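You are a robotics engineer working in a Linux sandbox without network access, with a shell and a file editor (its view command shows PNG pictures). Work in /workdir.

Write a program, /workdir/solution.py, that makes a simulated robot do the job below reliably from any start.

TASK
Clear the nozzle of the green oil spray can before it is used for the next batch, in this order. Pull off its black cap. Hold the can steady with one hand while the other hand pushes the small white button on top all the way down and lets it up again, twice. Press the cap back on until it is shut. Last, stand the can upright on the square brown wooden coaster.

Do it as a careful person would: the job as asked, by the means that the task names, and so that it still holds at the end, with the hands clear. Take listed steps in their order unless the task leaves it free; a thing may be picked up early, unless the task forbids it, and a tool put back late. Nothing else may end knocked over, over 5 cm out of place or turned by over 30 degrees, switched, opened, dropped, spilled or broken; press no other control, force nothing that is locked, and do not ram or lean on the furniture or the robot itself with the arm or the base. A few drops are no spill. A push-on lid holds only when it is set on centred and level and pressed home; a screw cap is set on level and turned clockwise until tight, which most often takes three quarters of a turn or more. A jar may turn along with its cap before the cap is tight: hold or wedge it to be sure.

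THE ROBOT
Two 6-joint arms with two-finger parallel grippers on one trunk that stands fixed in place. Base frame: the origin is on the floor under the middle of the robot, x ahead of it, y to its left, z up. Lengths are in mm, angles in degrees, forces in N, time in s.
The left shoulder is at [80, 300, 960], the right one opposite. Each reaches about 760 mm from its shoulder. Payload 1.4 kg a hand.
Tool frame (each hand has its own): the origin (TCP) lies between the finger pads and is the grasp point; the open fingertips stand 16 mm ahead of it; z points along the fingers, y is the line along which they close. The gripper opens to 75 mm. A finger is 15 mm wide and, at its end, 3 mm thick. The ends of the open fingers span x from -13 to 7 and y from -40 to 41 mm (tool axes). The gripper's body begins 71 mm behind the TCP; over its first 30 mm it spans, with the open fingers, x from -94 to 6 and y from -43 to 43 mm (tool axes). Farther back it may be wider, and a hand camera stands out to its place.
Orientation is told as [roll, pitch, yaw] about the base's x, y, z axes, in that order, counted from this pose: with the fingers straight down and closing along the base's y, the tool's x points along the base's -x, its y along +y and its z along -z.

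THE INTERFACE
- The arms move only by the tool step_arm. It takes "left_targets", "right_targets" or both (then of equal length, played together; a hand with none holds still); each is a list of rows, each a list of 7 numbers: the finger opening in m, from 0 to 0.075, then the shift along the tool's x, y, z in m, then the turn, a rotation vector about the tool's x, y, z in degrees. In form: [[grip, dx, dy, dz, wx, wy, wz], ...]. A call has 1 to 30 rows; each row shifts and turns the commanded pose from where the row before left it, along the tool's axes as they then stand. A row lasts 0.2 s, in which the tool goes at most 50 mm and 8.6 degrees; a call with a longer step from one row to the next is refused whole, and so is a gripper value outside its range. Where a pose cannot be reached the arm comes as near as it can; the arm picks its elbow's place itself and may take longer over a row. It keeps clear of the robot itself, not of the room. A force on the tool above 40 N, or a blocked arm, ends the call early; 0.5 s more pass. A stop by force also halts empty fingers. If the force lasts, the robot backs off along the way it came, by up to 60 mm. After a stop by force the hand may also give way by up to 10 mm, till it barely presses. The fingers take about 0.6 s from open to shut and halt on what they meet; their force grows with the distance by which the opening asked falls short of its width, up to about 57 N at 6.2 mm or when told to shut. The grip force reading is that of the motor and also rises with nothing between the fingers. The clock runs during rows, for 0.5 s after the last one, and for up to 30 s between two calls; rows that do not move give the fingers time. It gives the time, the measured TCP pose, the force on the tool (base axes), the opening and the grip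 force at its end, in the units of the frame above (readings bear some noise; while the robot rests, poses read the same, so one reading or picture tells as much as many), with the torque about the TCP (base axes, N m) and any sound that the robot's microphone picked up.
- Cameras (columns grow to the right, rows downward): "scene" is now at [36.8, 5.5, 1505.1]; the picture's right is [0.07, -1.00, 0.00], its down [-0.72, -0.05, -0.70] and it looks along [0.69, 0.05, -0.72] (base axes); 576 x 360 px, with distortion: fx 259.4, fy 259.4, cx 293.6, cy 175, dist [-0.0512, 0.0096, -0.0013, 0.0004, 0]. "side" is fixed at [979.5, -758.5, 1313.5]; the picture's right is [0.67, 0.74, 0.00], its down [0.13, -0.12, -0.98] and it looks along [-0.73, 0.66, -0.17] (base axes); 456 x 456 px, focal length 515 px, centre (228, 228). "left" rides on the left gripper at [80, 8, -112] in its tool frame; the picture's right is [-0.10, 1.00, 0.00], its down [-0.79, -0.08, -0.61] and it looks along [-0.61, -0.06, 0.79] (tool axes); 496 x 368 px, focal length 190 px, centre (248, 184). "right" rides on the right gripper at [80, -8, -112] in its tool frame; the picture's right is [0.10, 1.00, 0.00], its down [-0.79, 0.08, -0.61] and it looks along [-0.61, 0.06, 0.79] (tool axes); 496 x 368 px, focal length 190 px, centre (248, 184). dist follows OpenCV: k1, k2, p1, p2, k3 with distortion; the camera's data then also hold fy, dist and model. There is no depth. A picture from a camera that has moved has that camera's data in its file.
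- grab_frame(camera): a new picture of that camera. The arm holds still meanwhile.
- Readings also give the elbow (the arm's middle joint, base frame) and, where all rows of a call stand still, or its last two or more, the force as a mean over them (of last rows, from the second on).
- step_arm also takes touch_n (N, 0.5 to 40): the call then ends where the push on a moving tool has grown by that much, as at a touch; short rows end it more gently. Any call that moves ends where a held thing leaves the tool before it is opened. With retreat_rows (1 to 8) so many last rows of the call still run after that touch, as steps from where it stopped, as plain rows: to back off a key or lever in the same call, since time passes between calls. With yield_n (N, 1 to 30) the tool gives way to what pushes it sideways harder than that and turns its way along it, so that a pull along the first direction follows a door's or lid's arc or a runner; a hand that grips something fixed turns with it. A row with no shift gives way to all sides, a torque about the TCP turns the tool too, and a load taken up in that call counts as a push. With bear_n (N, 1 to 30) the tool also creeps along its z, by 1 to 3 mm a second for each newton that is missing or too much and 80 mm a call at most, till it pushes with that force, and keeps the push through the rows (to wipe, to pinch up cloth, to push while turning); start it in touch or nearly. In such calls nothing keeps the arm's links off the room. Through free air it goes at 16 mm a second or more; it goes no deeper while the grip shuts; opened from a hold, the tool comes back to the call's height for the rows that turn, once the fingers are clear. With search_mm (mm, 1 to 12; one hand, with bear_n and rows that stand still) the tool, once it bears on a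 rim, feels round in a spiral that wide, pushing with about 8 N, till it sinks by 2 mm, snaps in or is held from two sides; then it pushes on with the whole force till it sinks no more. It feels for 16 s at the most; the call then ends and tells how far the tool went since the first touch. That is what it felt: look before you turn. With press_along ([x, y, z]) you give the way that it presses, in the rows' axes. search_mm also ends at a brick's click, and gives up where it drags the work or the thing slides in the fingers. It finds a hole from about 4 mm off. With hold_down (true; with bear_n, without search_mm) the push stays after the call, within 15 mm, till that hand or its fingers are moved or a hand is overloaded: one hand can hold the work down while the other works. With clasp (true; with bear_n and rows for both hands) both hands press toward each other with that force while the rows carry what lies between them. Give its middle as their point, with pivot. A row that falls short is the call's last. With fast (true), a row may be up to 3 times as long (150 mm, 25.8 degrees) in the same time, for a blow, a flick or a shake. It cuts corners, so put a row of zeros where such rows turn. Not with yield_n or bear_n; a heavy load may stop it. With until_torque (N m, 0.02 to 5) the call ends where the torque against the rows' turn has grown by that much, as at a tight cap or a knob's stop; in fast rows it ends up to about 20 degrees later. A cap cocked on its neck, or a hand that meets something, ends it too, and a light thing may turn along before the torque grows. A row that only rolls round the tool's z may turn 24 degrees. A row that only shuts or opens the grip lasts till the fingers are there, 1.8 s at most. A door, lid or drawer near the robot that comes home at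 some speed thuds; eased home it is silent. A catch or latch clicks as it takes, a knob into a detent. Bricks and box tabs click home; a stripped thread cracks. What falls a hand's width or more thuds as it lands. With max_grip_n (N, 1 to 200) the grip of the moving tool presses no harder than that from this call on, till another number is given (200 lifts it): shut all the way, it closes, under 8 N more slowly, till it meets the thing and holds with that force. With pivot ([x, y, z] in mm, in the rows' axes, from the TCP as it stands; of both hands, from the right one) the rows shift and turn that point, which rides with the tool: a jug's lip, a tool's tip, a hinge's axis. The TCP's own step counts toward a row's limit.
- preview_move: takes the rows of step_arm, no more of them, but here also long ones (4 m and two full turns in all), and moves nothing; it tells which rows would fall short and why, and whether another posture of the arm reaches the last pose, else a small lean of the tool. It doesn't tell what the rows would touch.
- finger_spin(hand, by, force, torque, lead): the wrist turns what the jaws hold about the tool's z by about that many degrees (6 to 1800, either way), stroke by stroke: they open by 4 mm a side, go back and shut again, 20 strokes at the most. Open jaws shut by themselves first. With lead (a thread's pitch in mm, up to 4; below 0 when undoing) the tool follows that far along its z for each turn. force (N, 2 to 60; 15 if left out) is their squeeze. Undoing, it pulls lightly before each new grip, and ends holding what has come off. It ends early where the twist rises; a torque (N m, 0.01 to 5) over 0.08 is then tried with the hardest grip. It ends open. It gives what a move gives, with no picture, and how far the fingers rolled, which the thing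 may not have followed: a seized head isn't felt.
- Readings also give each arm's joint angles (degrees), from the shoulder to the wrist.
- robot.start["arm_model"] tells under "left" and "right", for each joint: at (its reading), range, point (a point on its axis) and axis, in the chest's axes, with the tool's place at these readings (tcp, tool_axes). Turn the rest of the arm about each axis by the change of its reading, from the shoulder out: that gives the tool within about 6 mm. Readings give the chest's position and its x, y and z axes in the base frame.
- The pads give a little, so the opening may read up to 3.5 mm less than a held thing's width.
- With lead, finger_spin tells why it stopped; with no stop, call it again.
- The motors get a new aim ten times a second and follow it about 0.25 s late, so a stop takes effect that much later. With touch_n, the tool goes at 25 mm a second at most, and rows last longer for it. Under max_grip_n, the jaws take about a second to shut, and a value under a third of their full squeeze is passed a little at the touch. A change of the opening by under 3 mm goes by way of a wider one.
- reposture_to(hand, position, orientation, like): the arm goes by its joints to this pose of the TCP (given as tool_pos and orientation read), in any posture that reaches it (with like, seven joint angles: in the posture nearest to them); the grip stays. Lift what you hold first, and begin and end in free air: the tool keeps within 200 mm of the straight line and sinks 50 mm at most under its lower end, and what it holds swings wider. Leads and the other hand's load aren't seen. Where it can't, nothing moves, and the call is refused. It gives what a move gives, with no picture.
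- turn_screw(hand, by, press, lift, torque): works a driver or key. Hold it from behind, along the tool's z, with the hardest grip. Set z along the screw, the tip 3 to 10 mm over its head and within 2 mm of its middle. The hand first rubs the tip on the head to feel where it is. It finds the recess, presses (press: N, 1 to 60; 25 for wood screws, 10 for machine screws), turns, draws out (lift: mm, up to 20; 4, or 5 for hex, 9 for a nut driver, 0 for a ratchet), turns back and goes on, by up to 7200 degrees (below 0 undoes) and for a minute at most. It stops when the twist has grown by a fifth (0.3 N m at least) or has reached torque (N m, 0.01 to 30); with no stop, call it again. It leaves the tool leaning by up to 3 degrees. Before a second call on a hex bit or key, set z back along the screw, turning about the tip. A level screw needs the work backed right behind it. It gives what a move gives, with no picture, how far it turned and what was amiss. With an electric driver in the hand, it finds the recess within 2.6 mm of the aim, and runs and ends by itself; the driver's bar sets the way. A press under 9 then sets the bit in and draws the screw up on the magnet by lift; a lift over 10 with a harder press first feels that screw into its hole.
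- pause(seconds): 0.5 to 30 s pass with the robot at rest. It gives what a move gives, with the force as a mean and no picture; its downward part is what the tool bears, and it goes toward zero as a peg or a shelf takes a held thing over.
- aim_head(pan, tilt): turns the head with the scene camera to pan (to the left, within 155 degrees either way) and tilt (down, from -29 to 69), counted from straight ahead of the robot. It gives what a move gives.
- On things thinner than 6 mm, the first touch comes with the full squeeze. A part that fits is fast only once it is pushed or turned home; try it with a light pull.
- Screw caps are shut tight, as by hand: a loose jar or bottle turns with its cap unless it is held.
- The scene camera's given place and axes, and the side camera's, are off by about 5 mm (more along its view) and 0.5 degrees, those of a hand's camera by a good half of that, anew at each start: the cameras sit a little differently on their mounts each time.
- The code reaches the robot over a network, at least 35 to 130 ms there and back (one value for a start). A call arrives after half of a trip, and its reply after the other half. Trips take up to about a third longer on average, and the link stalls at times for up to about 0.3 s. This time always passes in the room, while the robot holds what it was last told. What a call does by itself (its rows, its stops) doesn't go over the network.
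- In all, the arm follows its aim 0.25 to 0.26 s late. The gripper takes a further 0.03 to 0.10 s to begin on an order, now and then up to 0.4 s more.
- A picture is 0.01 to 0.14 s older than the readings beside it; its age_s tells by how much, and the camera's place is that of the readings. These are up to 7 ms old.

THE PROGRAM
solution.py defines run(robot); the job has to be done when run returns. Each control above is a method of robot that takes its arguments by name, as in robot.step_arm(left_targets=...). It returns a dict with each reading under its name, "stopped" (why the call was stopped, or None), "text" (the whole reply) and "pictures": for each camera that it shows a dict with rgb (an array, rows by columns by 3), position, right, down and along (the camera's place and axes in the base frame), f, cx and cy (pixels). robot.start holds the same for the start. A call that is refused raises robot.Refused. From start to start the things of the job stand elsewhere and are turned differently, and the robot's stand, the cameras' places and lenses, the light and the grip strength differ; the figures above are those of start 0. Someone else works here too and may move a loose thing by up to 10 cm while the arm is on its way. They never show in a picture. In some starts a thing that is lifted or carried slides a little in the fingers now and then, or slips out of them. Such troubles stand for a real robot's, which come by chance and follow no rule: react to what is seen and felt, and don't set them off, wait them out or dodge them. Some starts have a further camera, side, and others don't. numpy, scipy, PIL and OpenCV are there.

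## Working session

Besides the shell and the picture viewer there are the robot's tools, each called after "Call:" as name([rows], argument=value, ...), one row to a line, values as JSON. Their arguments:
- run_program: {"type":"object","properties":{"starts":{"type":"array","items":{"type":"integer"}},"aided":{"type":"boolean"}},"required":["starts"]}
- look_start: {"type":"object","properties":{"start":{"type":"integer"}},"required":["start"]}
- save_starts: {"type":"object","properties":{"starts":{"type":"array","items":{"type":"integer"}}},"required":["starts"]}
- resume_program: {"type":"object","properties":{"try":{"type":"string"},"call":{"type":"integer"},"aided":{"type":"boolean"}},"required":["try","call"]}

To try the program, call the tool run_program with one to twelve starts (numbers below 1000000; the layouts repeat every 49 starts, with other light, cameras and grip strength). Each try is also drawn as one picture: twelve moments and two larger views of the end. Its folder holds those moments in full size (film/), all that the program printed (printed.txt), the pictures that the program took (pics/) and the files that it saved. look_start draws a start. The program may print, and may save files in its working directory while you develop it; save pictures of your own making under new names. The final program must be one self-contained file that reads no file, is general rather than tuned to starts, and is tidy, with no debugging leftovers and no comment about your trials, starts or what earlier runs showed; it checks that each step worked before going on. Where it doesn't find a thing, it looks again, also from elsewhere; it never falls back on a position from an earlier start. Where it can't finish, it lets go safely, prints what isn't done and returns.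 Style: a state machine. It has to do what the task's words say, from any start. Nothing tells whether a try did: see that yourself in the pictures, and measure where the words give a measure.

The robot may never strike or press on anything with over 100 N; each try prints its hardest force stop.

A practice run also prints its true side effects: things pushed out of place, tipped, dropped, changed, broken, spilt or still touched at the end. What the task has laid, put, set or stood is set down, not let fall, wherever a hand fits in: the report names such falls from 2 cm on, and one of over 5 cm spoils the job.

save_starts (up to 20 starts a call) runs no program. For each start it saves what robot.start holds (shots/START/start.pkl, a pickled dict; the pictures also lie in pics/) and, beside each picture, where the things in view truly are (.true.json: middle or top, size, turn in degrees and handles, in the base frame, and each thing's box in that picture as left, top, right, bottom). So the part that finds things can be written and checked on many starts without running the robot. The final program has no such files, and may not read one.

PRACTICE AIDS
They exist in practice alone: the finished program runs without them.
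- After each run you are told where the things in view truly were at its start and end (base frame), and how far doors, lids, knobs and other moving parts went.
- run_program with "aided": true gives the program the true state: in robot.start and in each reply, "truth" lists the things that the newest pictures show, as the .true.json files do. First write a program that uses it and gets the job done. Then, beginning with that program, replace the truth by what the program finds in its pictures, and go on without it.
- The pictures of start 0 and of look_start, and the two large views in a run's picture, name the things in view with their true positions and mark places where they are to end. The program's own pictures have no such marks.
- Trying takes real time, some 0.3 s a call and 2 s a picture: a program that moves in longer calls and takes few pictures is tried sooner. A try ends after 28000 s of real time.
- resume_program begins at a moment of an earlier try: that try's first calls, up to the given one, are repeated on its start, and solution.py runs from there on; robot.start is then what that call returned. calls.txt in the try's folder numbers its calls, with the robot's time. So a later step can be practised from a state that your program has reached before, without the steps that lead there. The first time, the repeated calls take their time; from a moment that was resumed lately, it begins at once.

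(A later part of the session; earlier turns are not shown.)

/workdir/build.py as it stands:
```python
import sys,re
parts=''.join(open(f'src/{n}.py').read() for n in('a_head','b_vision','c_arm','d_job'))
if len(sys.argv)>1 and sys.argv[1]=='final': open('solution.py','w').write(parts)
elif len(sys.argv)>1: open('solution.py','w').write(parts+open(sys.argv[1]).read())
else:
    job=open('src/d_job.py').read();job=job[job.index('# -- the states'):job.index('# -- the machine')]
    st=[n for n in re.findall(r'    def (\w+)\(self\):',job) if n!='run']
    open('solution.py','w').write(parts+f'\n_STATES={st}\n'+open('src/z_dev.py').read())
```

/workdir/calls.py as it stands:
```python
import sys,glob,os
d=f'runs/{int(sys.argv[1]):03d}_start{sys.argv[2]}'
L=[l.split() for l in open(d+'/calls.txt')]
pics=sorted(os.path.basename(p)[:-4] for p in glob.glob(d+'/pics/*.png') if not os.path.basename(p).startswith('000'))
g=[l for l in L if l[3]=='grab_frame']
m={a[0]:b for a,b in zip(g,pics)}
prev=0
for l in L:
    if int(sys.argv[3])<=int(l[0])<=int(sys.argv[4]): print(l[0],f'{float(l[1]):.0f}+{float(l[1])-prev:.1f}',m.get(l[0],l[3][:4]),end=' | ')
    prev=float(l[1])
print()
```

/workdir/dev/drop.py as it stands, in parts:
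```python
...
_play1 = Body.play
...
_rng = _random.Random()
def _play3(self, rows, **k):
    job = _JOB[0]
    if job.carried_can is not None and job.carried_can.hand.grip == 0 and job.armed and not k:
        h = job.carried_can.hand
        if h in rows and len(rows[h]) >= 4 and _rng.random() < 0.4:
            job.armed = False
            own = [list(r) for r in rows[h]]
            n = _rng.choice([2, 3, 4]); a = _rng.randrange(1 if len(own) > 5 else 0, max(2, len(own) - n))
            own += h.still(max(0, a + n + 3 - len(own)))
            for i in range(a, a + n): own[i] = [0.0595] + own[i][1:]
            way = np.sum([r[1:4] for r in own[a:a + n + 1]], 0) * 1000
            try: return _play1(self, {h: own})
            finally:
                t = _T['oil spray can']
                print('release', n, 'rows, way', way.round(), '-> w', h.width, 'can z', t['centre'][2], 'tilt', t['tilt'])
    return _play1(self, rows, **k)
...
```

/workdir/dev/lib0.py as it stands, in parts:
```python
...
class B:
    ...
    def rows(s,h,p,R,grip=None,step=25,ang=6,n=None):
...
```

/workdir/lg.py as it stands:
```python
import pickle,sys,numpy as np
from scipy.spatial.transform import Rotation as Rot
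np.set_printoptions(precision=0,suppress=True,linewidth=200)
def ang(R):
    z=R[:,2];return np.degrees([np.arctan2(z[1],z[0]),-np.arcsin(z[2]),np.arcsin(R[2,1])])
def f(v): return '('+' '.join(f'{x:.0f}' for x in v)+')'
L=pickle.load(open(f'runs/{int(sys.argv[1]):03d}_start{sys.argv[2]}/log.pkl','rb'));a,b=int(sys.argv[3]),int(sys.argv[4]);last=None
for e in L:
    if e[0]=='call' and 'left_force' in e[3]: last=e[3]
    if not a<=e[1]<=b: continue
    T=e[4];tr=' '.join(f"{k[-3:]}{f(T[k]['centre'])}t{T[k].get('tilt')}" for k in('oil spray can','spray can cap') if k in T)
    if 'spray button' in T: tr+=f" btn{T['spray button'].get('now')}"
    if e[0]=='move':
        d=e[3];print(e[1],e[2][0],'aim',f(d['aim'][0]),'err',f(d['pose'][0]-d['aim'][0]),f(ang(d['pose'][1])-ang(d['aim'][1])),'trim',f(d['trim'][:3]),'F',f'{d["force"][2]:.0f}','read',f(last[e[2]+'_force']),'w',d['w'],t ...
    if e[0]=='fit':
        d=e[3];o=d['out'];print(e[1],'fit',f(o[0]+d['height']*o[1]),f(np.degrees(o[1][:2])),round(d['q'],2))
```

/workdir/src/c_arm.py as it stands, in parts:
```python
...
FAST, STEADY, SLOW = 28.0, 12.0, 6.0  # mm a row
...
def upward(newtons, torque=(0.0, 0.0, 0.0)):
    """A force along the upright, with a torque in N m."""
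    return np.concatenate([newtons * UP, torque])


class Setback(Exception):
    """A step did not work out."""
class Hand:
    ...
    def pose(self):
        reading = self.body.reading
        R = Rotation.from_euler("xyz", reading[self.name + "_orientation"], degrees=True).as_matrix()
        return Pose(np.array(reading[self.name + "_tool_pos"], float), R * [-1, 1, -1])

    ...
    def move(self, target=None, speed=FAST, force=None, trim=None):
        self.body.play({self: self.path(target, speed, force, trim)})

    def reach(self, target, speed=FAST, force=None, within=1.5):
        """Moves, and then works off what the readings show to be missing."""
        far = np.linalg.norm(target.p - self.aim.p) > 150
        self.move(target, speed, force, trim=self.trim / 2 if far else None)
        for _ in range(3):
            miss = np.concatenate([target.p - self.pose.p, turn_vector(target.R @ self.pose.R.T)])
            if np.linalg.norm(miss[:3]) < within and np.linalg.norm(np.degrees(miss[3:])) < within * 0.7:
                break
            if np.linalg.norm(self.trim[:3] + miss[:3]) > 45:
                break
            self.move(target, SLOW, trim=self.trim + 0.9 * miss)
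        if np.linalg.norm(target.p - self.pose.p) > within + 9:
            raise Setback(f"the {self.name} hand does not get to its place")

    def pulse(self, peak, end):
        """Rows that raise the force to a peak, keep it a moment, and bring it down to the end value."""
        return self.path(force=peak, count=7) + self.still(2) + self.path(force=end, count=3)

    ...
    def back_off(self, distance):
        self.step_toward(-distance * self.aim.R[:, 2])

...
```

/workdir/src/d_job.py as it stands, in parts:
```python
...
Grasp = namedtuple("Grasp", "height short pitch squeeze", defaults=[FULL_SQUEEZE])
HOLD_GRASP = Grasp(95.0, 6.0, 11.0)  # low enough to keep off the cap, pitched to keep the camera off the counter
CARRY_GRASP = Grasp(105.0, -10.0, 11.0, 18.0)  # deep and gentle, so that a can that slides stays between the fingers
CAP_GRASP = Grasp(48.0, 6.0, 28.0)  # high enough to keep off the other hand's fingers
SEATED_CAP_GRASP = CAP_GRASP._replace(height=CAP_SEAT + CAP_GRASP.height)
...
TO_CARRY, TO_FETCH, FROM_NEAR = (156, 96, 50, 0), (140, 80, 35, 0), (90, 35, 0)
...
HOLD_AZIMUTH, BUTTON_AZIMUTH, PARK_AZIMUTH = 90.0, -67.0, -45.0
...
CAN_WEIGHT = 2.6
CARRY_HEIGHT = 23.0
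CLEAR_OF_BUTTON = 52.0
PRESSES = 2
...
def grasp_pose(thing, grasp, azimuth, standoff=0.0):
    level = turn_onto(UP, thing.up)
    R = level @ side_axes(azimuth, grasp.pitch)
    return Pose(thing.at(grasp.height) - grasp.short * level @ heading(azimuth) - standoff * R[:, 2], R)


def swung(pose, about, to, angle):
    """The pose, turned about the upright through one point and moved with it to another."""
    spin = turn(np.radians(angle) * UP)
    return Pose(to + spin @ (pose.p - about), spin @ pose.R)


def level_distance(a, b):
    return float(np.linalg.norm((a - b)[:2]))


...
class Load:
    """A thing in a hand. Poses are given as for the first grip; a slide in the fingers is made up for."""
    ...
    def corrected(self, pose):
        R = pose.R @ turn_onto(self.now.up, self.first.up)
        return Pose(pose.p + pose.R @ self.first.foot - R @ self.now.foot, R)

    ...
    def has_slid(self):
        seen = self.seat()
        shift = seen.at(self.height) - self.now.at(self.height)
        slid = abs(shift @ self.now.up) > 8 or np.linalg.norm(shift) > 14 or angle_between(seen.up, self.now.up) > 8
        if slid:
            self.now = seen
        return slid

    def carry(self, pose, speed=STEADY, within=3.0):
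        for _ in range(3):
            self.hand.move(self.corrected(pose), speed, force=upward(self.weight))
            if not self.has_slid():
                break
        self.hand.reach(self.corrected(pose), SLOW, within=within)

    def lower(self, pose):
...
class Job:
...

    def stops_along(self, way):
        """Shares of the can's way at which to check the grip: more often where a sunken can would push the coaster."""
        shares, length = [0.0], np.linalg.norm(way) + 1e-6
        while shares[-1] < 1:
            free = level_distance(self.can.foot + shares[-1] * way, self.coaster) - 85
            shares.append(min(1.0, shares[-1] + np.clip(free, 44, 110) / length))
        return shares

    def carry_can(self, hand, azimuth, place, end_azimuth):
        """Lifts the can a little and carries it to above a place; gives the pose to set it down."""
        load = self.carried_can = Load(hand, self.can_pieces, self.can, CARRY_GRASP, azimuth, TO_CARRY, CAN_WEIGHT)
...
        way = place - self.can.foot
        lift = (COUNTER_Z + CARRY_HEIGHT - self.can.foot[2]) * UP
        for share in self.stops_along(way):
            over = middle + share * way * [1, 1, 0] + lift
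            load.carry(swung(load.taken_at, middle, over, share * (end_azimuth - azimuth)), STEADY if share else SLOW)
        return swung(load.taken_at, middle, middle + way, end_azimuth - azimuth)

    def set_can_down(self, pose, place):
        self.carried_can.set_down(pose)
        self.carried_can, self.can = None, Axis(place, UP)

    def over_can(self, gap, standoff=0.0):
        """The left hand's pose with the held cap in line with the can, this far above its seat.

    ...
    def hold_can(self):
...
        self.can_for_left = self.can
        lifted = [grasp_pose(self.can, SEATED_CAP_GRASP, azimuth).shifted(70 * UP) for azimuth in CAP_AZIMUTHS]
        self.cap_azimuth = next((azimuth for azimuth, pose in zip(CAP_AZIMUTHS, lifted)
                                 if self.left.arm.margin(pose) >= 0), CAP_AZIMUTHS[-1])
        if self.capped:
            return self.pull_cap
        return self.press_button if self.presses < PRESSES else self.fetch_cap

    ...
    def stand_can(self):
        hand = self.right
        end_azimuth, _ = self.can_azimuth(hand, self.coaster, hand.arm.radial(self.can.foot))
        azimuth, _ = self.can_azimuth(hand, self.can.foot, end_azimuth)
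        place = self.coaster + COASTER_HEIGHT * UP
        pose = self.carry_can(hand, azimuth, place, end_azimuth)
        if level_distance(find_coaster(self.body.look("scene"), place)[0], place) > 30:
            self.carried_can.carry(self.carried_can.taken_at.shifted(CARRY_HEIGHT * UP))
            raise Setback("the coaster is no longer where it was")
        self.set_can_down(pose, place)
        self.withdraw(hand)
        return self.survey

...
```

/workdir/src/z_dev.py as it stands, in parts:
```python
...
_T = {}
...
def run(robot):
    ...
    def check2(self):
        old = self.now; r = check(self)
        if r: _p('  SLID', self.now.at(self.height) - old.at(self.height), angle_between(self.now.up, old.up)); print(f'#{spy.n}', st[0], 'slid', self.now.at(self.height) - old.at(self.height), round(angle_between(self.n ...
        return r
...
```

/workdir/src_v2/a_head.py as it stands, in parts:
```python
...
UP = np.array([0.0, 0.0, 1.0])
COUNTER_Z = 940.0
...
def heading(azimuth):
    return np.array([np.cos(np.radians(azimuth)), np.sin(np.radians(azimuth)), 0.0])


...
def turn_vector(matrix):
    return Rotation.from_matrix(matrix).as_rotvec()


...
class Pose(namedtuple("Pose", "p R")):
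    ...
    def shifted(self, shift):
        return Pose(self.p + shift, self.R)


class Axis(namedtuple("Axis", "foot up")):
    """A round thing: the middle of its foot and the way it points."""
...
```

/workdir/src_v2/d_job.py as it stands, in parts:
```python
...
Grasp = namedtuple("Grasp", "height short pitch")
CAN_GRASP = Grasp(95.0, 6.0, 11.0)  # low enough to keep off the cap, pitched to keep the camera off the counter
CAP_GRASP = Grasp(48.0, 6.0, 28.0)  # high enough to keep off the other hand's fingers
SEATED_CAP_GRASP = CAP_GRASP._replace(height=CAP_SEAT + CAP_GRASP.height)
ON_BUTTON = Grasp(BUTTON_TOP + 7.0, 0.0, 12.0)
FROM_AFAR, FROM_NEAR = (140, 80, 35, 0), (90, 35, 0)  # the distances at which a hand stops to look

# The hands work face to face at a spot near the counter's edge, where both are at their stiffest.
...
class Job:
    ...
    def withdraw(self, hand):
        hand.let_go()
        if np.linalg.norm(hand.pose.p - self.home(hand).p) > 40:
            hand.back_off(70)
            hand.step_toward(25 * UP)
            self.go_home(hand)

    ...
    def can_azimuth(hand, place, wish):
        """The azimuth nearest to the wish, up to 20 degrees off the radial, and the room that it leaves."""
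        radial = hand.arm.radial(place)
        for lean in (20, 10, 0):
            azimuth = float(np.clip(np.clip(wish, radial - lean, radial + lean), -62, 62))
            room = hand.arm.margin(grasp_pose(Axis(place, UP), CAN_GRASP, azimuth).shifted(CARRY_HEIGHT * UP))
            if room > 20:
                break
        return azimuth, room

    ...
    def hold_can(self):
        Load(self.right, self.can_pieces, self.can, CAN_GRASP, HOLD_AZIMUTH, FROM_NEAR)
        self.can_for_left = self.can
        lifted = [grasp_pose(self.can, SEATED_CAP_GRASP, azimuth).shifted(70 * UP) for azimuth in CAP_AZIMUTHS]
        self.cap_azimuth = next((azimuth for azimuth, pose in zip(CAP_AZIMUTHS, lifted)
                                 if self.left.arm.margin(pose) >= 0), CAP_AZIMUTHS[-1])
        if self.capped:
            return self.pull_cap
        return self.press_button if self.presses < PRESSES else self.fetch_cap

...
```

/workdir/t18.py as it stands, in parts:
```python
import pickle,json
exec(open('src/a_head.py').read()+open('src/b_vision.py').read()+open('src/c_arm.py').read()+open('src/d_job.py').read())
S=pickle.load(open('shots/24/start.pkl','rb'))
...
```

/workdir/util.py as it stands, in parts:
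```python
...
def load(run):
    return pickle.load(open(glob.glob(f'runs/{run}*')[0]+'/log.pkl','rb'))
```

```bash
cd /workdir && python lg.py 40 315 160 181 | cut -c1-170; echo; python lg.py 40 302 22 33 | cut -c1-170; grep -n "#17[0-9] .*heard\|#17[0-9] stopped" runs/040_start315/dev.txt | cut -c1-200
```

```text
160 r aim (376 43 1105) err (-1 0 -2) (0 0 -0) trim (2 3 2) F 0 read (-2 -3 -2) w 74.9 can(512 92 1016)t0 cap(512 92 1104)t0
161 fit (517 94 1045) (-1 -2) 0.63
162 r aim (438 63 1062) err (-3 3 2) (0 -0 0) trim (2 3 2) F 0 read (-1 -0 1) w 74.9 can(512 92 1016)t0 cap(512 92 1104)t0
163 r aim (438 63 1062) err (0 1 2) (0 -0 0) trim (4 1 0) F 0 read (-3 -3 -1) w 74.9 can(512 92 1016)t0 cap(512 92 1104)t0
164 fit (516 90 1046) (0 -2) 0.66
165 r aim (480 76 1056) err (1 0 3) (-0 -1 0) trim (4 1 0) F 0 read (-4 -5 -2) w 74.9 can(512 92 1016)t0 cap(512 92 1104)t0
166 r aim (480 76 1056) err (1 0 3) (0 -1 0) trim (3 1 -2) F 0 read (-2 -1 0) w 74.9 can(512 92 1016)t0 cap(512 92 1104)t0
167 fit (516 90 1047) (-0 -2) 0.69
168 r aim (525 93 1047) err (-1 1 0) (0 -0 0) trim (3 1 -2) F 0 read (-5 -3 -1) w 74.9 can(512 92 1016)t0 cap(512 92 1104)t0
169 r aim (525 93 1047) err (0 0 -0) (0 -0 -0) trim (4 -1 -3) F 0 read (-5 -4 -1) w 74.9 can(512 92 1016)t0 cap(512 92 1104)t0
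170 fit (514 89 1047) (1 -1) 0.63
171 r aim (525 93 1047) err (0 0 -1) (0 0 -0) trim (4 -1 -3) F 0 read (-3 -2 -0) w 55.0 can(512 91 1016)t0 cap(512 91 1105)t0
172 r aim (525 94 1070) err (4 2 -2) (0 -0 0) trim (4 -1 -3) F 3 read (-5 -5 -6) w 55.0 can(516 92 1036)t1 cap(516 93 1124)t0
173 fit (519 89 1068) (1 -1) 0.46
174 r aim (525 94 1070) err (4 1 -1) (0 -0 0) trim (4 -1 -3) F 3 read (-2 -3 -5) w 55.0 can(516 92 1036)t1 cap(516 93 1125)t0
175 r aim (525 94 1070) err (3 2 -1) (0 -0 0) trim (1 -2 -1) F 3 read (4 4 -2) w 55.0 can(517 92 1036)t1 cap(516 93 1125)t0
176 r aim (525 94 1070) err (0 0 -0) (0 -0 -0) trim (-2 -4 -0) F 3 read (5 4 -4) w 55.0 can(514 89 1036)t1 cap(514 90 1125)t1
177 r aim (555 -12 1070) err (2 2 31) (0 -5 1) trim (-2 -4 -0) F 3 read (5 3 1) w 55.4 can(536 21 1020)t19 cap(535 -17 1121)t17
178 fit (540 -13 1111) (5 -10) 0.18
178 fit (554 -1 1087) (8 -18) 0.31
179 r aim (558 -10 1043) err (0 -1 42) (-0 -6 1) trim (-2 -4 -0) F 3 read (0 0 2) w 55.4 can(539 6 1019)t29 cap(535 -20 1105)t18 btn-0.0
180 r aim (558 -10 1043) err (-0 -2 33) (-0 -4 1) trim (-2 -4 -0) F -1 read (-1 -0 5) w 55.4 can(539 6 1019)t29 cap(535 -21 1099)t17 btn-0.0
181 r aim (557 -12 1076) err (-1 -0 2) (0 -0 0) trim (-2 -4 -0) F 0 read (2 1 -1) w 55.4 can(538 6 1019)t29 cap(535 -21 1099)t17 btn-0.0

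22 r aim (599 161 1057) err (-0 -0 -6) (-0 1 -0) trim (-1 -1 8) F 0 read (5 3 0) w 75.0 can(595 150 1016)t0 cap(595 150 1104)t0
23 fit (590 153 1055) (-1 -2) 0.58
24 r aim (598 159 1056) err (-1 0 -3) (-0 0 -0) trim (-1 -1 8) F 0 read (8 7 3) w 75.0 can(595 150 1016)t0 cap(595 150 1104)t0
25 r aim (598 159 1056) err (-1 -0 -3) (-0 0 -0) trim (-1 -1 11) F 0 read (3 2 -1) w 75.0 can(595 150 1016)t0 cap(595 150 1104)t0
26 r aim (598 159 1056) err (1 -1 -0) (-0 -0 -0) trim (-0 -1 14) F 0 read (-3 -2 -2) w 75.0 can(595 150 1016)t0 cap(595 150 1104)t0
27 fit (592 151 1056) (-0 -2) 0.6
28 r aim (598 159 1056) err (1 0 0) (0 -0 -0) trim (-0 -1 14) F 0 read (5 4 -0) w 54.9 can(595 150 1016)t0 cap(594 151 1105)t0
29 r aim (598 160 1079) err (-1 -0 22) (0 -3 0) trim (-0 -1 14) F 3 read (-4 -3 -4) w 54.9 can(595 152 1060)t3 cap(592 149 1148)t3
30 fit (591 151 1100) (-3 -4) 0.46
31 r aim (598 160 1079) err (-0 -0 22) (0 -3 0) trim (-0 -1 14) F 3 read (-4 -2 -3) w 54.9 can(595 152 1060)t3 cap(592 149 1148)t3
32 r aim (598 160 1079) err (1 1 34) (0 -5 0) trim (0 -0 -6) F 3 read (2 3 2) w 0.0 can(455 585 29)t89 cap(592 149 1148)t3
33 r aim (598 160 1079) err (1 1 12) (0 -2 -0) trim (-0 -1 -36) F 3 read (1 0 2) w 0.0 can(453 586 28)t90 cap(592 149 1148)t3
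48:  #177 None ['heard: pop']
```

```bash
cd /workdir && python calls.py 40 302 28 34; cat > solution.py <<'E'
def run(robot):
    def show(r):
        print(r['t'], r['stopped'], r['right_tool_pos'], r['right_gripper_width'], r['right_finger_force'], [(t['centre'], t.get('tilt')) for t in r.get('truth') or [] if t['name'] == 'oil spray can'], [l for l in r['text'].split('\n') if 'heard' in l])
    show(robot.step_arm(right_targets=[[0.0595, 0.004, 0, 0, 0, 0, 0]]))
    for i in range(2): show(robot.step_arm(right_targets=[[0.0595, 0.001, 0, 0, 0, 0, 0]]))
    show(robot.step_arm(right_targets=[[0.0, 0.001, 0, 0, 0, 0, 0]]))
    show(robot.step_arm(right_targets=[[0.0, 0.001, 0, 0, 0, 0, 0]]))
    robot.grab_frame(camera='right')
E
```

```text
28 38+3.1 step | 29 39+1.5 step | 30 39+0.0 036_right | 31 41+1.6 step | 32 46+5.5 step | 33 48+1.8 step | 34 49+0.8 step | 
```

Call:
resume_program(try="040_start302", call=31, aided=true)

```text
start 302: the program ran to its end; ended at 45 s after 6 calls; force stops 0; side effects: oil spray tipped; oil spray on the floor; oil spray/cap on the floor; oil spray was dropped, not set down; picture: runs/041_start302/film.png
truly, at the start (base frame, mm): oil spray can middle [595.0, 150.0, 1016.0], turned -14.0 degrees; wooden coaster middle [660.0, -148.0, 944.0], turned 46.0 degrees; spray can cap middle [595.0, 150.0, 1104.0], turned -14.0 degrees; right baking cupboard door middle [518.0, -346.0, 525.0], turned to 0.0 degrees (shut 0.0, open 108.0)
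truly, at the end (base frame, mm): oil spray can middle [408.0, 477.0, 830.0], turned -25.0 degrees; wooden coaster middle [660.0, -148.0, 944.0], turned 46.0 degrees; spray can cap middle [410.0, 520.0, 908.0], turned -25.0 degrees; side plate middle [850.0, 75.0, 950.0], turned -90.0 degrees; cooling rack middle [871.0, 401.0, 949.0], turned -90.0 degrees
truly, parts that move: right baking cupboard door turns from 0 (shut) to 108 (open) degrees: 0 at the start, 0 to 0 on the way, 0 at the end
41.4 None [600.6, 161.8, 1115.5] 60.0 0.0 [([678.0, 221.0, 977.0], 83)] ['heard: thud']
42.2 None [599.9, 161.8, 1113.0] 60.0 0.1 [([629.0, 284.0, 969.0], 89)] []
43.0 None [599.7, 161.9, 1112.2] 60.0 0.1 [([547.0, 376.0, 969.0], 90)] []
44.3 None [599.4, 160.7, 1113.6] 42.4 0.1 [([487.0, 440.0, 968.0], 89)] []
45.1 None [600.2, 160.3, 1112.9] 30.2 0.0 [([448.0, 466.0, 959.0], 66)] []
```

```bash
cd /workdir && cat > t31.py <<'E'
import pickle,sys,glob,numpy as np
pats=sys.argv[1:]
first=[];moves=[];hts=[];rows=[]
for pat in pats:
  for f in sorted(glob.glob(f'runs/{pat}_*/log.pkl')):
    L=pickle.load(open(f,'rb'));prev=None;pt=0;T={e[1]:e[3].get('t') for e in L if e[0]=='call'}
    for e in L:
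        if e[0]!='move' or e[3]['state'] not in('bring_can','stand_can'): continue
        d=e[3];c=e[4]['oil spray can']
        if d['force'][2]>0.5 and 48<d['w']<55.9:
            h=c['foot_top_z'][0]-940 if 'foot_top_z' in c else c['centre'][2]-1016
            err=d['pose'][0][2]-d['aim'][0][2]
            if prev is not None and prev['force'][2]<=0.5: first.append((err,prev['trim'][2],h,d['pose'][0][2]-prev['pose'][0][2]))
            elif np.linalg.norm((d['aim'][0]-prev['aim'][0])[:2])>15: moves.append((err,h,d['state']=='bring_can',c['tilt']))
            hts.append(h)
        prev=d
first=np.array(first);moves=np.array(moves);q=[0,5,25,50,75,95,100]
print('first lift n',len(first),'err',np.percentile(first[:,0],q).round(),'height',np.percentile(first[:,2],q).round(),'corr with trim',np.corrcoef(first[:,0],first[:,1])[0,1].round(2),np.polyfit(first[:,1],first[:,0],1).round(2))
for b in (1,0):
    m=moves[moves[:,2]==b];print('bring' if b else 'stand',len(m),'err',np.percentile(m[:,0],q).round(),'height',np.percentile(m[:,1],q).round(),'tilt',np.percentile(m[:,3],q).round())
print('all heights',np.percentile(hts,q).round())
E
python t31.py 022 026 028 030 032 039
```

```text
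first lift n 100 err [-16. -11.  -4.  -0.   3.   6.  24.] height [ 4. 10. 17. 21. 24. 28. 44.] corr with trim 0.81 [ 0.87 -5.19]
bring 70 err [-22. -10.   1.   3.   6.  12.  14.] height [ 0. 11. 21. 24. 27. 34. 37.] tilt [0. 0. 1. 1. 1. 3. 4.]
stand 185 err [-10.  -3.   0.   2.   5.   9.  13.] height [15. 21. 24. 26. 29. 32. 36.] tilt [0. 0. 1. 1. 2. 4. 6.]
all heights [-1.  6. 18. 23. 26. 31. 44.]
```

```bash
cd /workdir && cp src_v2/c_arm.py src_v2/d_job.py src/ && python - <<'E'
p='src/c_arm.py';s=open(p).read()
old=s[s.index("    def reach(self, target"):s.index("    def pulse(")]
new='''    def settle(self, within):
        """Works off what the readings show to be missing."""
        for _ in range(3):
            miss = np.concatenate([self.aim.p - self.pose.p, turn_vector(self.aim.R @ self.pose.R.T)])
            if np.linalg.norm(miss[:3]) < within and np.linalg.norm(np.degrees(miss[3:])) < within * 0.7:
                break
            if np.linalg.norm(self.trim[:3] + miss[:3]) > 45:
                break
            self.move(speed=SLOW, trim=self.trim + 0.9 * miss)
        if np.linalg.norm(self.aim.p - self.pose.p) > within + 9:
            raise Setback(f"the {self.name} hand does not get to its place")

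    def reach(self, target, speed=FAST, force=None, within=1.5):
        far = np.linalg.norm(target.p - self.aim.p) > 150
        self.move(target, speed, force, trim=self.trim / 2 if far else None)
        self.settle(within)

'''
print(old)
s=s.replace(old,new)
open(p,'w').write(s)
E
sed -n '/def play/,/def listen/p' src/c_arm.py
```

```text
    def reach(self, target, speed=FAST, force=None, within=1.5):
        """Moves, and then works off what the readings show to be missing."""
        far = np.linalg.norm(target.p - self.aim.p) > 150
        self.move(target, speed, force, trim=self.trim / 2 if far else None)
        for _ in range(3):
            miss = np.concatenate([target.p - self.pose.p, turn_vector(target.R @ self.pose.R.T)])
            if np.linalg.norm(miss[:3]) < within and np.linalg.norm(np.degrees(miss[3:])) < within * 0.7:
                break
            if np.linalg.norm(self.trim[:3] + miss[:3]) > 45:
                break
            self.move(target, SLOW, trim=self.trim + 0.9 * miss)
        if np.linalg.norm(target.p - self.pose.p) > within + 9:
            raise Setback(f"the {self.name} hand does not get to its place")


    def play(self, rows):
        """Plays each hand's rows together. A hand with fewer rows waits at its last."""
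        length = max(map(len, rows.values()))
        rows = {hand: np.array(own + hand.still(length - len(own))).tolist() for hand, own in rows.items()}
        for first in range(0, length, 30):
            reply = self.robot.step_arm(**{hand.name + "_targets": own[first:first + 30] for hand, own in rows.items()})
            self.reading = reply
            self.sounds += "".join(line for line in reply["text"].splitlines() if "heard" in line)
            if reply["stopped"] or "out of reach" in reply["text"]:
                short = max(np.linalg.norm(hand.aim.p - hand.pose.p) for hand in rows)
                for hand in rows:
                    hand.sync()
                if reply["stopped"] or short > 30:
                    raise Setback(reply["stopped"] or "a pose was out of reach")
                return

    def listen(self):
```

```bash
cd /workdir && python - <<'E'
p='src/c_arm.py';s=open(p).read()
old=s[s.index("    def settle(self"):s.index("    def pulse(")]
new='''    def settle(self, target, within):
        """Works off what the readings show to be missing."""
        for _ in range(3):
            miss = np.concatenate([target.p - self.pose.p, turn_vector(target.R @ self.pose.R.T)])
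            if np.linalg.norm(miss[:3]) < within and np.linalg.norm(np.degrees(miss[3:])) < within * 0.7:
                break
            if np.linalg.norm(self.trim[:3] + miss[:3]) > 45:
                break
            self.move(target, SLOW, trim=self.trim + 0.9 * miss)
        if np.linalg.norm(target.p - self.pose.p) > within + 9:
            raise Setback(f"the {self.name} hand does not get to its place")

    def reach(self, target, speed=FAST, force=None, within=1.5):
        far = np.linalg.norm(target.p - self.aim.p) > 150
        self.move(target, speed, force, trim=self.trim / 2 if far else None)
        self.settle(target, within)

'''
s=s.replace(old,new)
open(p,'w').write(s)

p='src/d_job.py';s=open(p).read()
def rep(a,b):
    global s
    assert s.count(a)==1,(a,s.count(a))
    s=s.replace(a,b)
rep('''CAN_GRASP = Grasp(95.0, 6.0, 11.0)  # low enough to keep off the cap, pitched to keep the camera off the counter
''','''HOLD_GRASP = Grasp(95.0, 6.0, 11.0)  # low enough to keep off the cap, pitched to keep the camera off the counter
CARRY_GRASP = Grasp(96.0, -2.0, 11.0)  # deeper, so that a can that rocks stays between the fingers
''')
rep('''FROM_AFAR, FROM_NEAR = (140, 80, 35, 0), (90, 35, 0)  # the distances at which a hand stops to look
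''','''FROM_AFAR, FROM_NEAR = (144, 86, 41, 0), (90, 35, 0)  # the distances at which a hand stops to look
''')
rep('''CARRY_HEIGHT = 23.0
''','''CARRY_HEIGHT, CLEAR_OF_COASTER = 11.0, 22.0  # low, since a can that falls much farther topples
CARRY_STEP = 35.0
''')
rep('''    def carry(self, pose, speed=STEADY, within=3.0):
        for _ in range(3):
            self.hand.move(self.corrected(pose), speed, force=upward(self.weight))
            if not self.has_slid():
                break
        self.hand.reach(self.corrected(pose), SLOW, within=within)
''','''    def carry(self, pose, speed=STEADY, within=3.0, look=True, trim=None):
        """Moves the thing. A hand that ends up high may have been relieved of it, and looks in any case."""
        hand = self.hand
        for _ in range(3):
            hand.move(self.corrected(pose), speed, upward(self.weight), trim)
            look = look or not hand.holding or hand.pose.p[2] > hand.aim.p[2] + 5
            if not (look and self.has_slid()):
                break
        hand.settle(self.corrected(pose), within)

    def lift(self, height):
        """Lifts off without the upward trim that made up for friction on the way in."""
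        self.carry(self.taken_at.shifted(height * UP), SLOW, within=4, trim=self.hand.trim * [1, 1, 0, 1, 1, 1])
''')
rep("grasp_pose(Axis(place, UP), CAN_GRASP, azimuth).shifted(CARRY_HEIGHT * UP))","grasp_pose(Axis(place, UP), CARRY_GRASP, azimuth).shifted(CLEAR_OF_COASTER * UP))")
a=s.index("    def stops_along(");b=s.index("    def set_can_down(")
s=s[:a]+'''    def carry_can(self, hand, azimuth, place, end_azimuth):
        """Carries the can to above a place in short, low steps; gives the pose to set it down."""
        load = self.carried_can = Load(hand, self.can_pieces, self.can, CARRY_GRASP, azimuth, FROM_AFAR, CAN_WEIGHT)
        middle = load.taken_at.p + CARRY_GRASP.short * heading(azimuth)
        way = place - self.can.foot
        for share in np.linspace(0, 1, 2 + int(np.linalg.norm(way) / CARRY_STEP)):
            to_coaster = level_distance(self.can.foot + share * way, self.coaster)
            lift = COUNTER_Z + (CLEAR_OF_COASTER if to_coaster < 135 else CARRY_HEIGHT) - self.can.foot[2]
            if share == 0:
                load.lift(lift)
            else:
                over = middle + share * way * [1, 1, 0] + lift * UP
                load.carry(swung(load.taken_at, middle, over, share * (end_azimuth - azimuth)),
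                           within=5, look=70 < to_coaster < 135)
        return swung(load.taken_at, middle, middle + way, end_azimuth - azimuth)

'''+s[b:]
rep("self.can, CAN_GRASP, HOLD_AZIMUTH","self.can, HOLD_GRASP, HOLD_AZIMUTH")
rep("taken_at.shifted(CARRY_HEIGHT * UP))\n            raise","taken_at.shifted(CLEAR_OF_COASTER * UP))\n            raise")
s=s.replace("hand.back_off(70)","hand.back_off(78)")
open(p,'w').write(s)
p='dev/drop.py';s=open(p).read()
s=s.replace("len(rows[h]) >= 4 and _rng.random() < 0.4","len(rows[h]) >= 3 and _rng.random() < 0.17").replace("a = _rng.randrange(1 if len(own) > 5 else 0, max(2, len(own) - n))","a = _rng.randrange(0, len(own))").replace("a + n + 3 - len(own)","a + n + 1 - len(own)")
s=s.replace("try: return _play1(self, {h: own})","h0 = _T['oil spray can']['centre'][2] - 1016\n            try: return _play1(self, {h: own})").replace("print('release', n, 'rows, way', way.round(), '-> w', h.width, 'can z', t['centre'][2], 'tilt', t['tilt'])","print(f\"rel {n} h{h0:.0f} t{t['tilt']}\", end='; ')")
open(p,'w').write(s)
E
awk 'length>120' src/[cd]_*.py; grep -n "CAN_GRASP" src/*.py
sed -i "s/print(f'#{spy.n}', st\[0\], 'slid', self.now.at(self.height) - old.at(self.height), round(angle_between(self.now.up, old.up)))/print(f'#{spy.n} slid {(self.now.at(self.height) - old.at(self.height))[0]:.0f}', end='; ')/" src/z_dev.py
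python build.py && cat dev/drop.py >> solution.py && python -m py_compile solution.py
```

```text
(no output)
```

Call:
run_program(starts=[315,303,302,314,304], aided=true)

```text
start 315: the program ran to its end; ended at 357 s after 307 calls; force stops 0; side effects: none; picture: runs/042_start315/film.png
truly, at the start (base frame, mm): oil spray can middle [615.0, 145.0, 1016.0], turned 96.0 degrees; wooden coaster middle [631.0, -333.0, 944.0], turned 73.0 degrees; spray can cap middle [615.0, 145.0, 1104.0], turned 96.0 degrees; right baking cupboard door middle [518.0, -446.0, 525.0], turned to 0.0 degrees (shut 0.0, open 108.0)
truly, at the end (base frame, mm): oil spray can middle [617.0, -330.0, 1025.0], turned -140.0 degrees; wooden coaster middle [632.0, -334.0, 944.0], turned 73.0 degrees; spray can cap middle [617.0, -330.0, 1113.0], turned -140.0 degrees
truly, parts that move: right baking cupboard door turns from 0 (shut) to 108 (open) degrees: 0 at the start, 0 to 0 on the way, 0 at the end; top drawer slides from 0 (shut) to 615 (open) mm: 0 at the start, 0 to 0 on the way, 0 at the end; kettle switch turns from 0 (shut) to 14 (open) degrees: 0 at the start, 0 to 0 on the way, 0 at the end
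rel 4 h10 t5; #73 slid 37; rel 3 h18 t8; #135 slid 31; rel 4 h0 t1; #172 slid 27; #174 slid 26; rel 4 h24 t10; #235 slid 33; rel 3 h24 t3; #293 slid 28;

start 303: the program ran to its end; ended at 381 s after 329 calls; force stops 0; side effects: none; picture: runs/042_start303/film.png
truly, at the start (base frame, mm): oil spray can middle [673.0, 70.0, 1016.0], turned -31.0 degrees; wooden coaster middle [546.0, -200.0, 944.0], turned 68.0 degrees; right baking cupboard door middle [518.0, -346.0, 525.0], turned to 0.0 degrees (shut 0.0, open 108.0)
truly, at the end (base frame, mm): oil spray can middle [543.0, -194.0, 1025.0], turned 97.0 degrees; wooden coaster middle [545.0, -199.0, 944.0], turned 68.0 degrees; spray can cap middle [543.0, -194.0, 1113.0], turned 97.0 degrees
truly, parts that move: right baking cupboard door turns from 0 (shut) to 108 (open) degrees: 0 at the start, 0 to 0 on the way, 0 at the end; kitchen scale tare button slides from 0 (shut) to 2 (open) mm: -0 at the start, -0 to -0 on the way, -0 at the end
rel 2 h13 t5; #35 slid 39; rel 4 h15 t2; #89 slid 36; rel 2 h24 t4; #143 slid 32; rel 4 h15 t0; #203 slid 44; rel 2 h10 t5; #261 slid 27; rel 4 h28 t6; #314 slid 28;

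start 302: the program ran to its end; ended at 354 s after 300 calls; force stops 0; side effects: none; picture: runs/042_start302/film.png
truly, at the start (base frame, mm): oil spray can middle [595.0, 150.0, 1016.0], turned -14.0 degrees; wooden coaster middle [660.0, -148.0, 944.0], turned 46.0 degrees; spray can cap middle [595.0, 150.0, 1104.0], turned -14.0 degrees; right baking cupboard door middle [518.0, -346.0, 525.0], turned to 0.0 degrees (shut 0.0, open 108.0)
truly, at the end (base frame, mm): oil spray can middle [656.0, -141.0, 1025.0], turned 64.0 degrees; wooden coaster middle [662.0, -149.0, 944.0], turned 46.0 degrees; spray can cap middle [656.0, -141.0, 1113.0], turned 64.0 degrees
truly, parts that move: right baking cupboard door turns from 0 (shut) to 108 (open) degrees: 0 at the start, 0 to 0 on the way, 0 at the end; kitchen scale tare button slides from 0 (shut) to 2 (open) mm: -0 at the start, -0 to -0 on the way, -0 at the end
rel 4 h12 t2; #74 slid 33; rel 3 h21 t5; #122 slid 42; rel 3 h11 t4; #173 slid 34; rel 2 h24 t0; #284 slid 41;

start 314: the program ran to its end; ended at 330 s after 280 calls; force stops 0; side effects: none; picture: runs/042_start314/film.png
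truly, at the start (base frame, mm): oil spray can middle [636.0, 211.0, 1016.0], turned 9.0 degrees; wooden coaster middle [535.0, -186.0, 944.0], turned 12.0 degrees; spray can cap middle [636.0, 211.0, 1104.0], turned 9.0 degrees; right baking cupboard door middle [518.0, -346.0, 525.0], turned to 0.0 degrees (shut 0.0, open 108.0)
truly, at the end (base frame, mm): oil spray can middle [534.0, -184.0, 1025.0], turned 81.0 degrees; wooden coaster middle [535.0, -186.0, 944.0], turned 12.0 degrees; spray can cap middle [534.0, -184.0, 1113.0], turned 81.0 degrees
truly, parts that move: right baking cupboard door turns from 0 (shut) to 108 (open) degrees: 0 at the start, 0 to 0 on the way, 0 at the end
#28 slid 30; rel 3 h0 t0; #30 slid -9; #32 slid 47; rel 4 h18 t6; #208 slid 35; rel 3 h14 t4; #260 slid 37;

start 304: the program ran to its end; ended at 327 s after 288 calls; force stops 0; side effects: none; picture: runs/042_start304/film.png
truly, at the start (base frame, mm): oil spray can middle [592.0, -116.0, 1016.0], turned -8.0 degrees; wooden coaster middle [474.0, -108.0, 944.0], turned -161.0 degrees
truly, at the end (base frame, mm): oil spray can middle [463.0, -113.0, 1025.0], turned 72.0 degrees; wooden coaster middle [468.0, -115.0, 944.0], turned -155.0 degrees; spray can cap middle [463.0, -113.0, 1113.0], turned 72.0 degrees; measuring jug middle [715.0, -540.0, 1012.0], turned -70.0 degrees
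truly, parts that move: kitchen scale tare button slides from 0 (shut) to 2 (open) mm: -0 at the start, -0 to -0 on the way, -0 at the end
rel 2 h25 t9; #33 slid 42; rel 4 h27 t3; #86 slid 28; rel 3 h13 t2; #165 slid 32; rel 4 h17 t3; #217 slid 42; rel 2 h23 t2; #272 slid 25;
```

```bash
cd /workdir && python t31.py 042 && cat > t32.py <<'E'
import pickle,sys,glob,numpy as np
for pat in sys.argv[1:]:
    q=[];res=[]
    for f in sorted(glob.glob(f'runs/{pat}_*/log.pkl')):
        L=pickle.load(open(f,'rb'));ref=None
        for e in L:
            if e[0]!='fit' or e[3]['state'] not in('bring_can','stand_can'): continue
            d=e[3];h=e[2][0];w=d['last'][h+'_gripper_width'];c=e[4]['oil spray can']
            dz=(d['out'][0]+76*d['out'][1])[2]-c['centre'][2]
            if w>65: ref=dz
            else: q.append(d['q']);res.append(dz-ref)
    print(pat,len(q),'q',np.percentile(q,[0,2,10,50,90]).round(2),'z residual',np.percentile(res,[0,2,10,50,90,98,100]).round())
E
python t32.py 028 039 042; python lg.py 42 314 26 34 | cut -c1-160
```

```text
first lift n 30 err [-10. -10.  -9.  -8.  -5.   0.  15.] height [ 0.  0.  1.  3. 12. 18. 20.] corr with trim -0.69 [-0.68 -2.14]
bring 78 err [-6. -5.  0.  3.  4. 17. 22.] height [-1.  3. 10. 13. 21. 26. 31.] tilt [0. 0. 1. 1. 2. 4. 6.]
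stand 91 err [-2. -1.  0.  2.  4. 10. 20.] height [ 0. 10. 12. 18. 25. 29. 35.] tilt [0. 0. 0. 1. 1. 2. 4.]
all heights [-1.  0. 10. 13. 22. 27. 35.]
028 107 q [0.4  0.43 0.47 0.52 0.58] z residual [-9. -9. -6. -0.  2.  3. 38.]
039 50 q [0.35 0.36 0.44 0.5  0.56] z residual [-16.  -8.  -6.  -1.   2.   3.   3.]
042 183 q [0.18 0.4  0.44 0.53 0.61] z residual [-7. -6. -4.  0.  3.  5. 45.]
26 l aim (642 205 1054) err (-0 -0 -2) (-0 -0 -0) trim (-2 -1 5) F 3 read (2 -0 -4) w 54.6 can(635 209 1024)t0 cap(635 209 1112)t0
27 l aim (616 182 1054) err (2 0 18) (-0 -3 1) trim (-2 -1 5) F 3 read (4 0 -0) w 55.4 can(608 191 1016)t1 cap(608 190 1105)t1
28 fit (612 186 1044) (-6 -1) 0.58
29 l aim (623 181 1083) err (3 -1 25) (-0 -4 1) trim (-2 -1 5) F 3 read (-0 1 0) w 54.7 can(608 191 1016)t0 cap(608 191 1105)t0
30 fit (611 188 1089) (-0 -0) 0.4
31 l aim (629 176 1074) err (-2 1 37) (-0 -5 1) trim (-2 -1 5) F 3 read (-1 1 3) w 54.7 can(621 188 1019)t7 cap(610 188 1106)t7
32 fit (622 184 1043) (-7 0) 0.55
33 l aim (627 177 1122) err (-0 0 12) (-0 3 -1) trim (-3 -2 15) F 3 read (0 1 -5) w 54.7 can(608 188 1041)t1 cap(609 187 1130)t1
34 l aim (627 177 1122) err (-0 -0 5) (0 1 0) trim (-3 -2 4) F 3 read (6 1 -1) w 54.7 can(612 188 1034)t2 cap(609 187 1122)t2
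```

```bash
cd /workdir && cat > t33.py <<'E'
import pickle,sys,glob,numpy as np
D=[];H=[];G=[]
for pat in sys.argv[1:]:
    for f in sorted(glob.glob(f'runs/{pat}_*/log.pkl')):
        L=pickle.load(open(f,'rb'));g=None;last=None
        for e in L:
            if e[0]=='scene': g=None
            if e[0]=='fit' and e[3]['state'] in('bring_can','stand_can'):
                d=e[3];h=e[2][0];w=d['last'][h+'_gripper_width'];c=np.array(e[4]['oil spray can']['centre'][:2])
                if w>65:
                    if g is None: g=d['guess'][0][:2]
                    last=((d['out'][0]+96*d['out'][1])[:2],c,g)
                elif last is not None:
                    D.append(last[0]-last[2]);H.append(last[0]-last[1]);G.append(last[2]-last[1]);last=None
for n,v in (('hand-head',D),('hand-true',H),('head-true',G)):
    v=np.array(v);print(n,len(v),np.percentile(np.linalg.norm(v,axis=1),[50,90,98,100]).round(),'mean',v.mean(0).round(),'x range',v[:,0].min().round(),v[:,0].max().round())
E
python t33.py 022 026 028 032 039 040 042; echo faked; python t33.py 029 030
```

```text
hand-head 126 [10. 19. 28. 30.] mean [7. 0.] x range -18.0 30.0
hand-true 126 [ 7. 14. 22. 27.] mean [4. 2.] x range -13.0 27.0
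head-true 126 [ 6. 12. 15. 22.] mean [-3.  1.] x range -19.0 7.0
faked
hand-head 40 [11. 57. 82. 97.] mean [17.  4.] x range -4.0 97.0
hand-true 40 [10. 21. 29. 30.] mean [8. 3.] x range -8.0 30.0
head-true 40 [ 9. 56. 75. 91.] mean [-9. -1.] x range -90.0 10.0
```

```bash
cd /workdir && python - <<'E'
p='src/d_job.py';s=open(p).read()
a='''        middle = load.taken_at.p + CARRY_GRASP.short * heading(azimuth)
'''
assert s.count(a)==1
s=s.replace(a,a+'''        if level_distance(middle, self.can.foot) > 38:  # moved since the head saw it
            self.can = Axis(np.append(middle[:2], self.can.foot[2]), UP)
''')
open(p,'w').write(s)
E
python build.py final && python -m py_compile solution.py && awk 'length>120' solution.py | wc -l; cp solution.py solution_v3_final.py; diff solution_v2_final.py solution.py | grep '^>' | cut -c1-130
```

```text
0
>     def settle(self, target, within):
>         """Works off what the readings show to be missing."""
>     def reach(self, target, speed=FAST, force=None, within=1.5):
>         far = np.linalg.norm(target.p - self.aim.p) > 150
>         self.move(target, speed, force, trim=self.trim / 2 if far else None)
>         self.settle(target, within)
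> 
> HOLD_GRASP = Grasp(95.0, 6.0, 11.0)  # low enough to keep off the cap, pitched to keep the camera off the counter
> CARRY_GRASP = Grasp(96.0, -2.0, 11.0)  # deeper, so that a can that rocks stays between the fingers
> FROM_AFAR, FROM_NEAR = (144, 86, 41, 0), (90, 35, 0)  # the distances at which a hand stops to look
> CARRY_HEIGHT, CLEAR_OF_COASTER = 11.0, 22.0  # low, since a can that falls much farther topples
> CARRY_STEP = 35.0
>     def carry(self, pose, speed=STEADY, within=3.0, look=True, trim=None):
>         """Moves the thing. A hand that ends up high may have been relieved of it, and looks in any case."""
>         hand = self.hand
>             hand.move(self.corrected(pose), speed, upward(self.weight), trim)
>             look = look or not hand.holding or hand.pose.p[2] > hand.aim.p[2] + 5
>             if not (look and self.has_slid()):
>         hand.settle(self.corrected(pose), within)
> 
>     def lift(self, height):
>         """Lifts off without the upward trim that made up for friction on the way in."""
>         self.carry(self.taken_at.shifted(height * UP), SLOW, within=4, trim=self.hand.trim * [1, 1, 0, 1, 1, 1])
>             hand.back_off(78)
>             room = hand.arm.margin(grasp_pose(Axis(place, UP), CARRY_GRASP, azimuth).shifted(CLEAR_OF_COASTER * UP))
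>         """Carries the can to above a place in short, low steps; gives the pose to set it down."""
>         load = self.carried_can = Load(hand, self.can_pieces, self.can, CARRY_GRASP, azimuth, FROM_AFAR, CAN_WEIGHT)
>         middle = load.taken_at.p + CARRY_GRASP.short * heading(azimuth)
>         if level_distance(middle, self.can.foot) > 38:  # moved since the head saw it
>             self.can = Axis(np.append(middle[:2], self.can.foot[2]), UP)
>         for share in np.linspace(0, 1, 2 + int(np.linalg.norm(way) / CARRY_STEP)):
>             to_coaster = level_distance(self.can.foot + share * way, self.coaster)
>             lift = COUNTER_Z + (CLEAR_OF_COASTER if to_coaster < 135 else CARRY_HEIGHT) - self.can.foot[2]
>             if share == 0:
>                 load.lift(lift)
>             else:
>                 over = middle + share * way * [1, 1, 0] + lift * UP
>                 load.carry(swung(load.taken_at, middle, over, share * (end_azimuth - azimuth)),
>                            within=5, look=70 < to_coaster < 135)
>             hand.back_off(78)
>         Load(self.right, self.can_pieces, self.can, HOLD_GRASP, HOLD_AZIMUTH, FROM_NEAR)
>             self.carried_can.carry(self.carried_can.taken_at.shifted(CLEAR_OF_COASTER * UP))
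```

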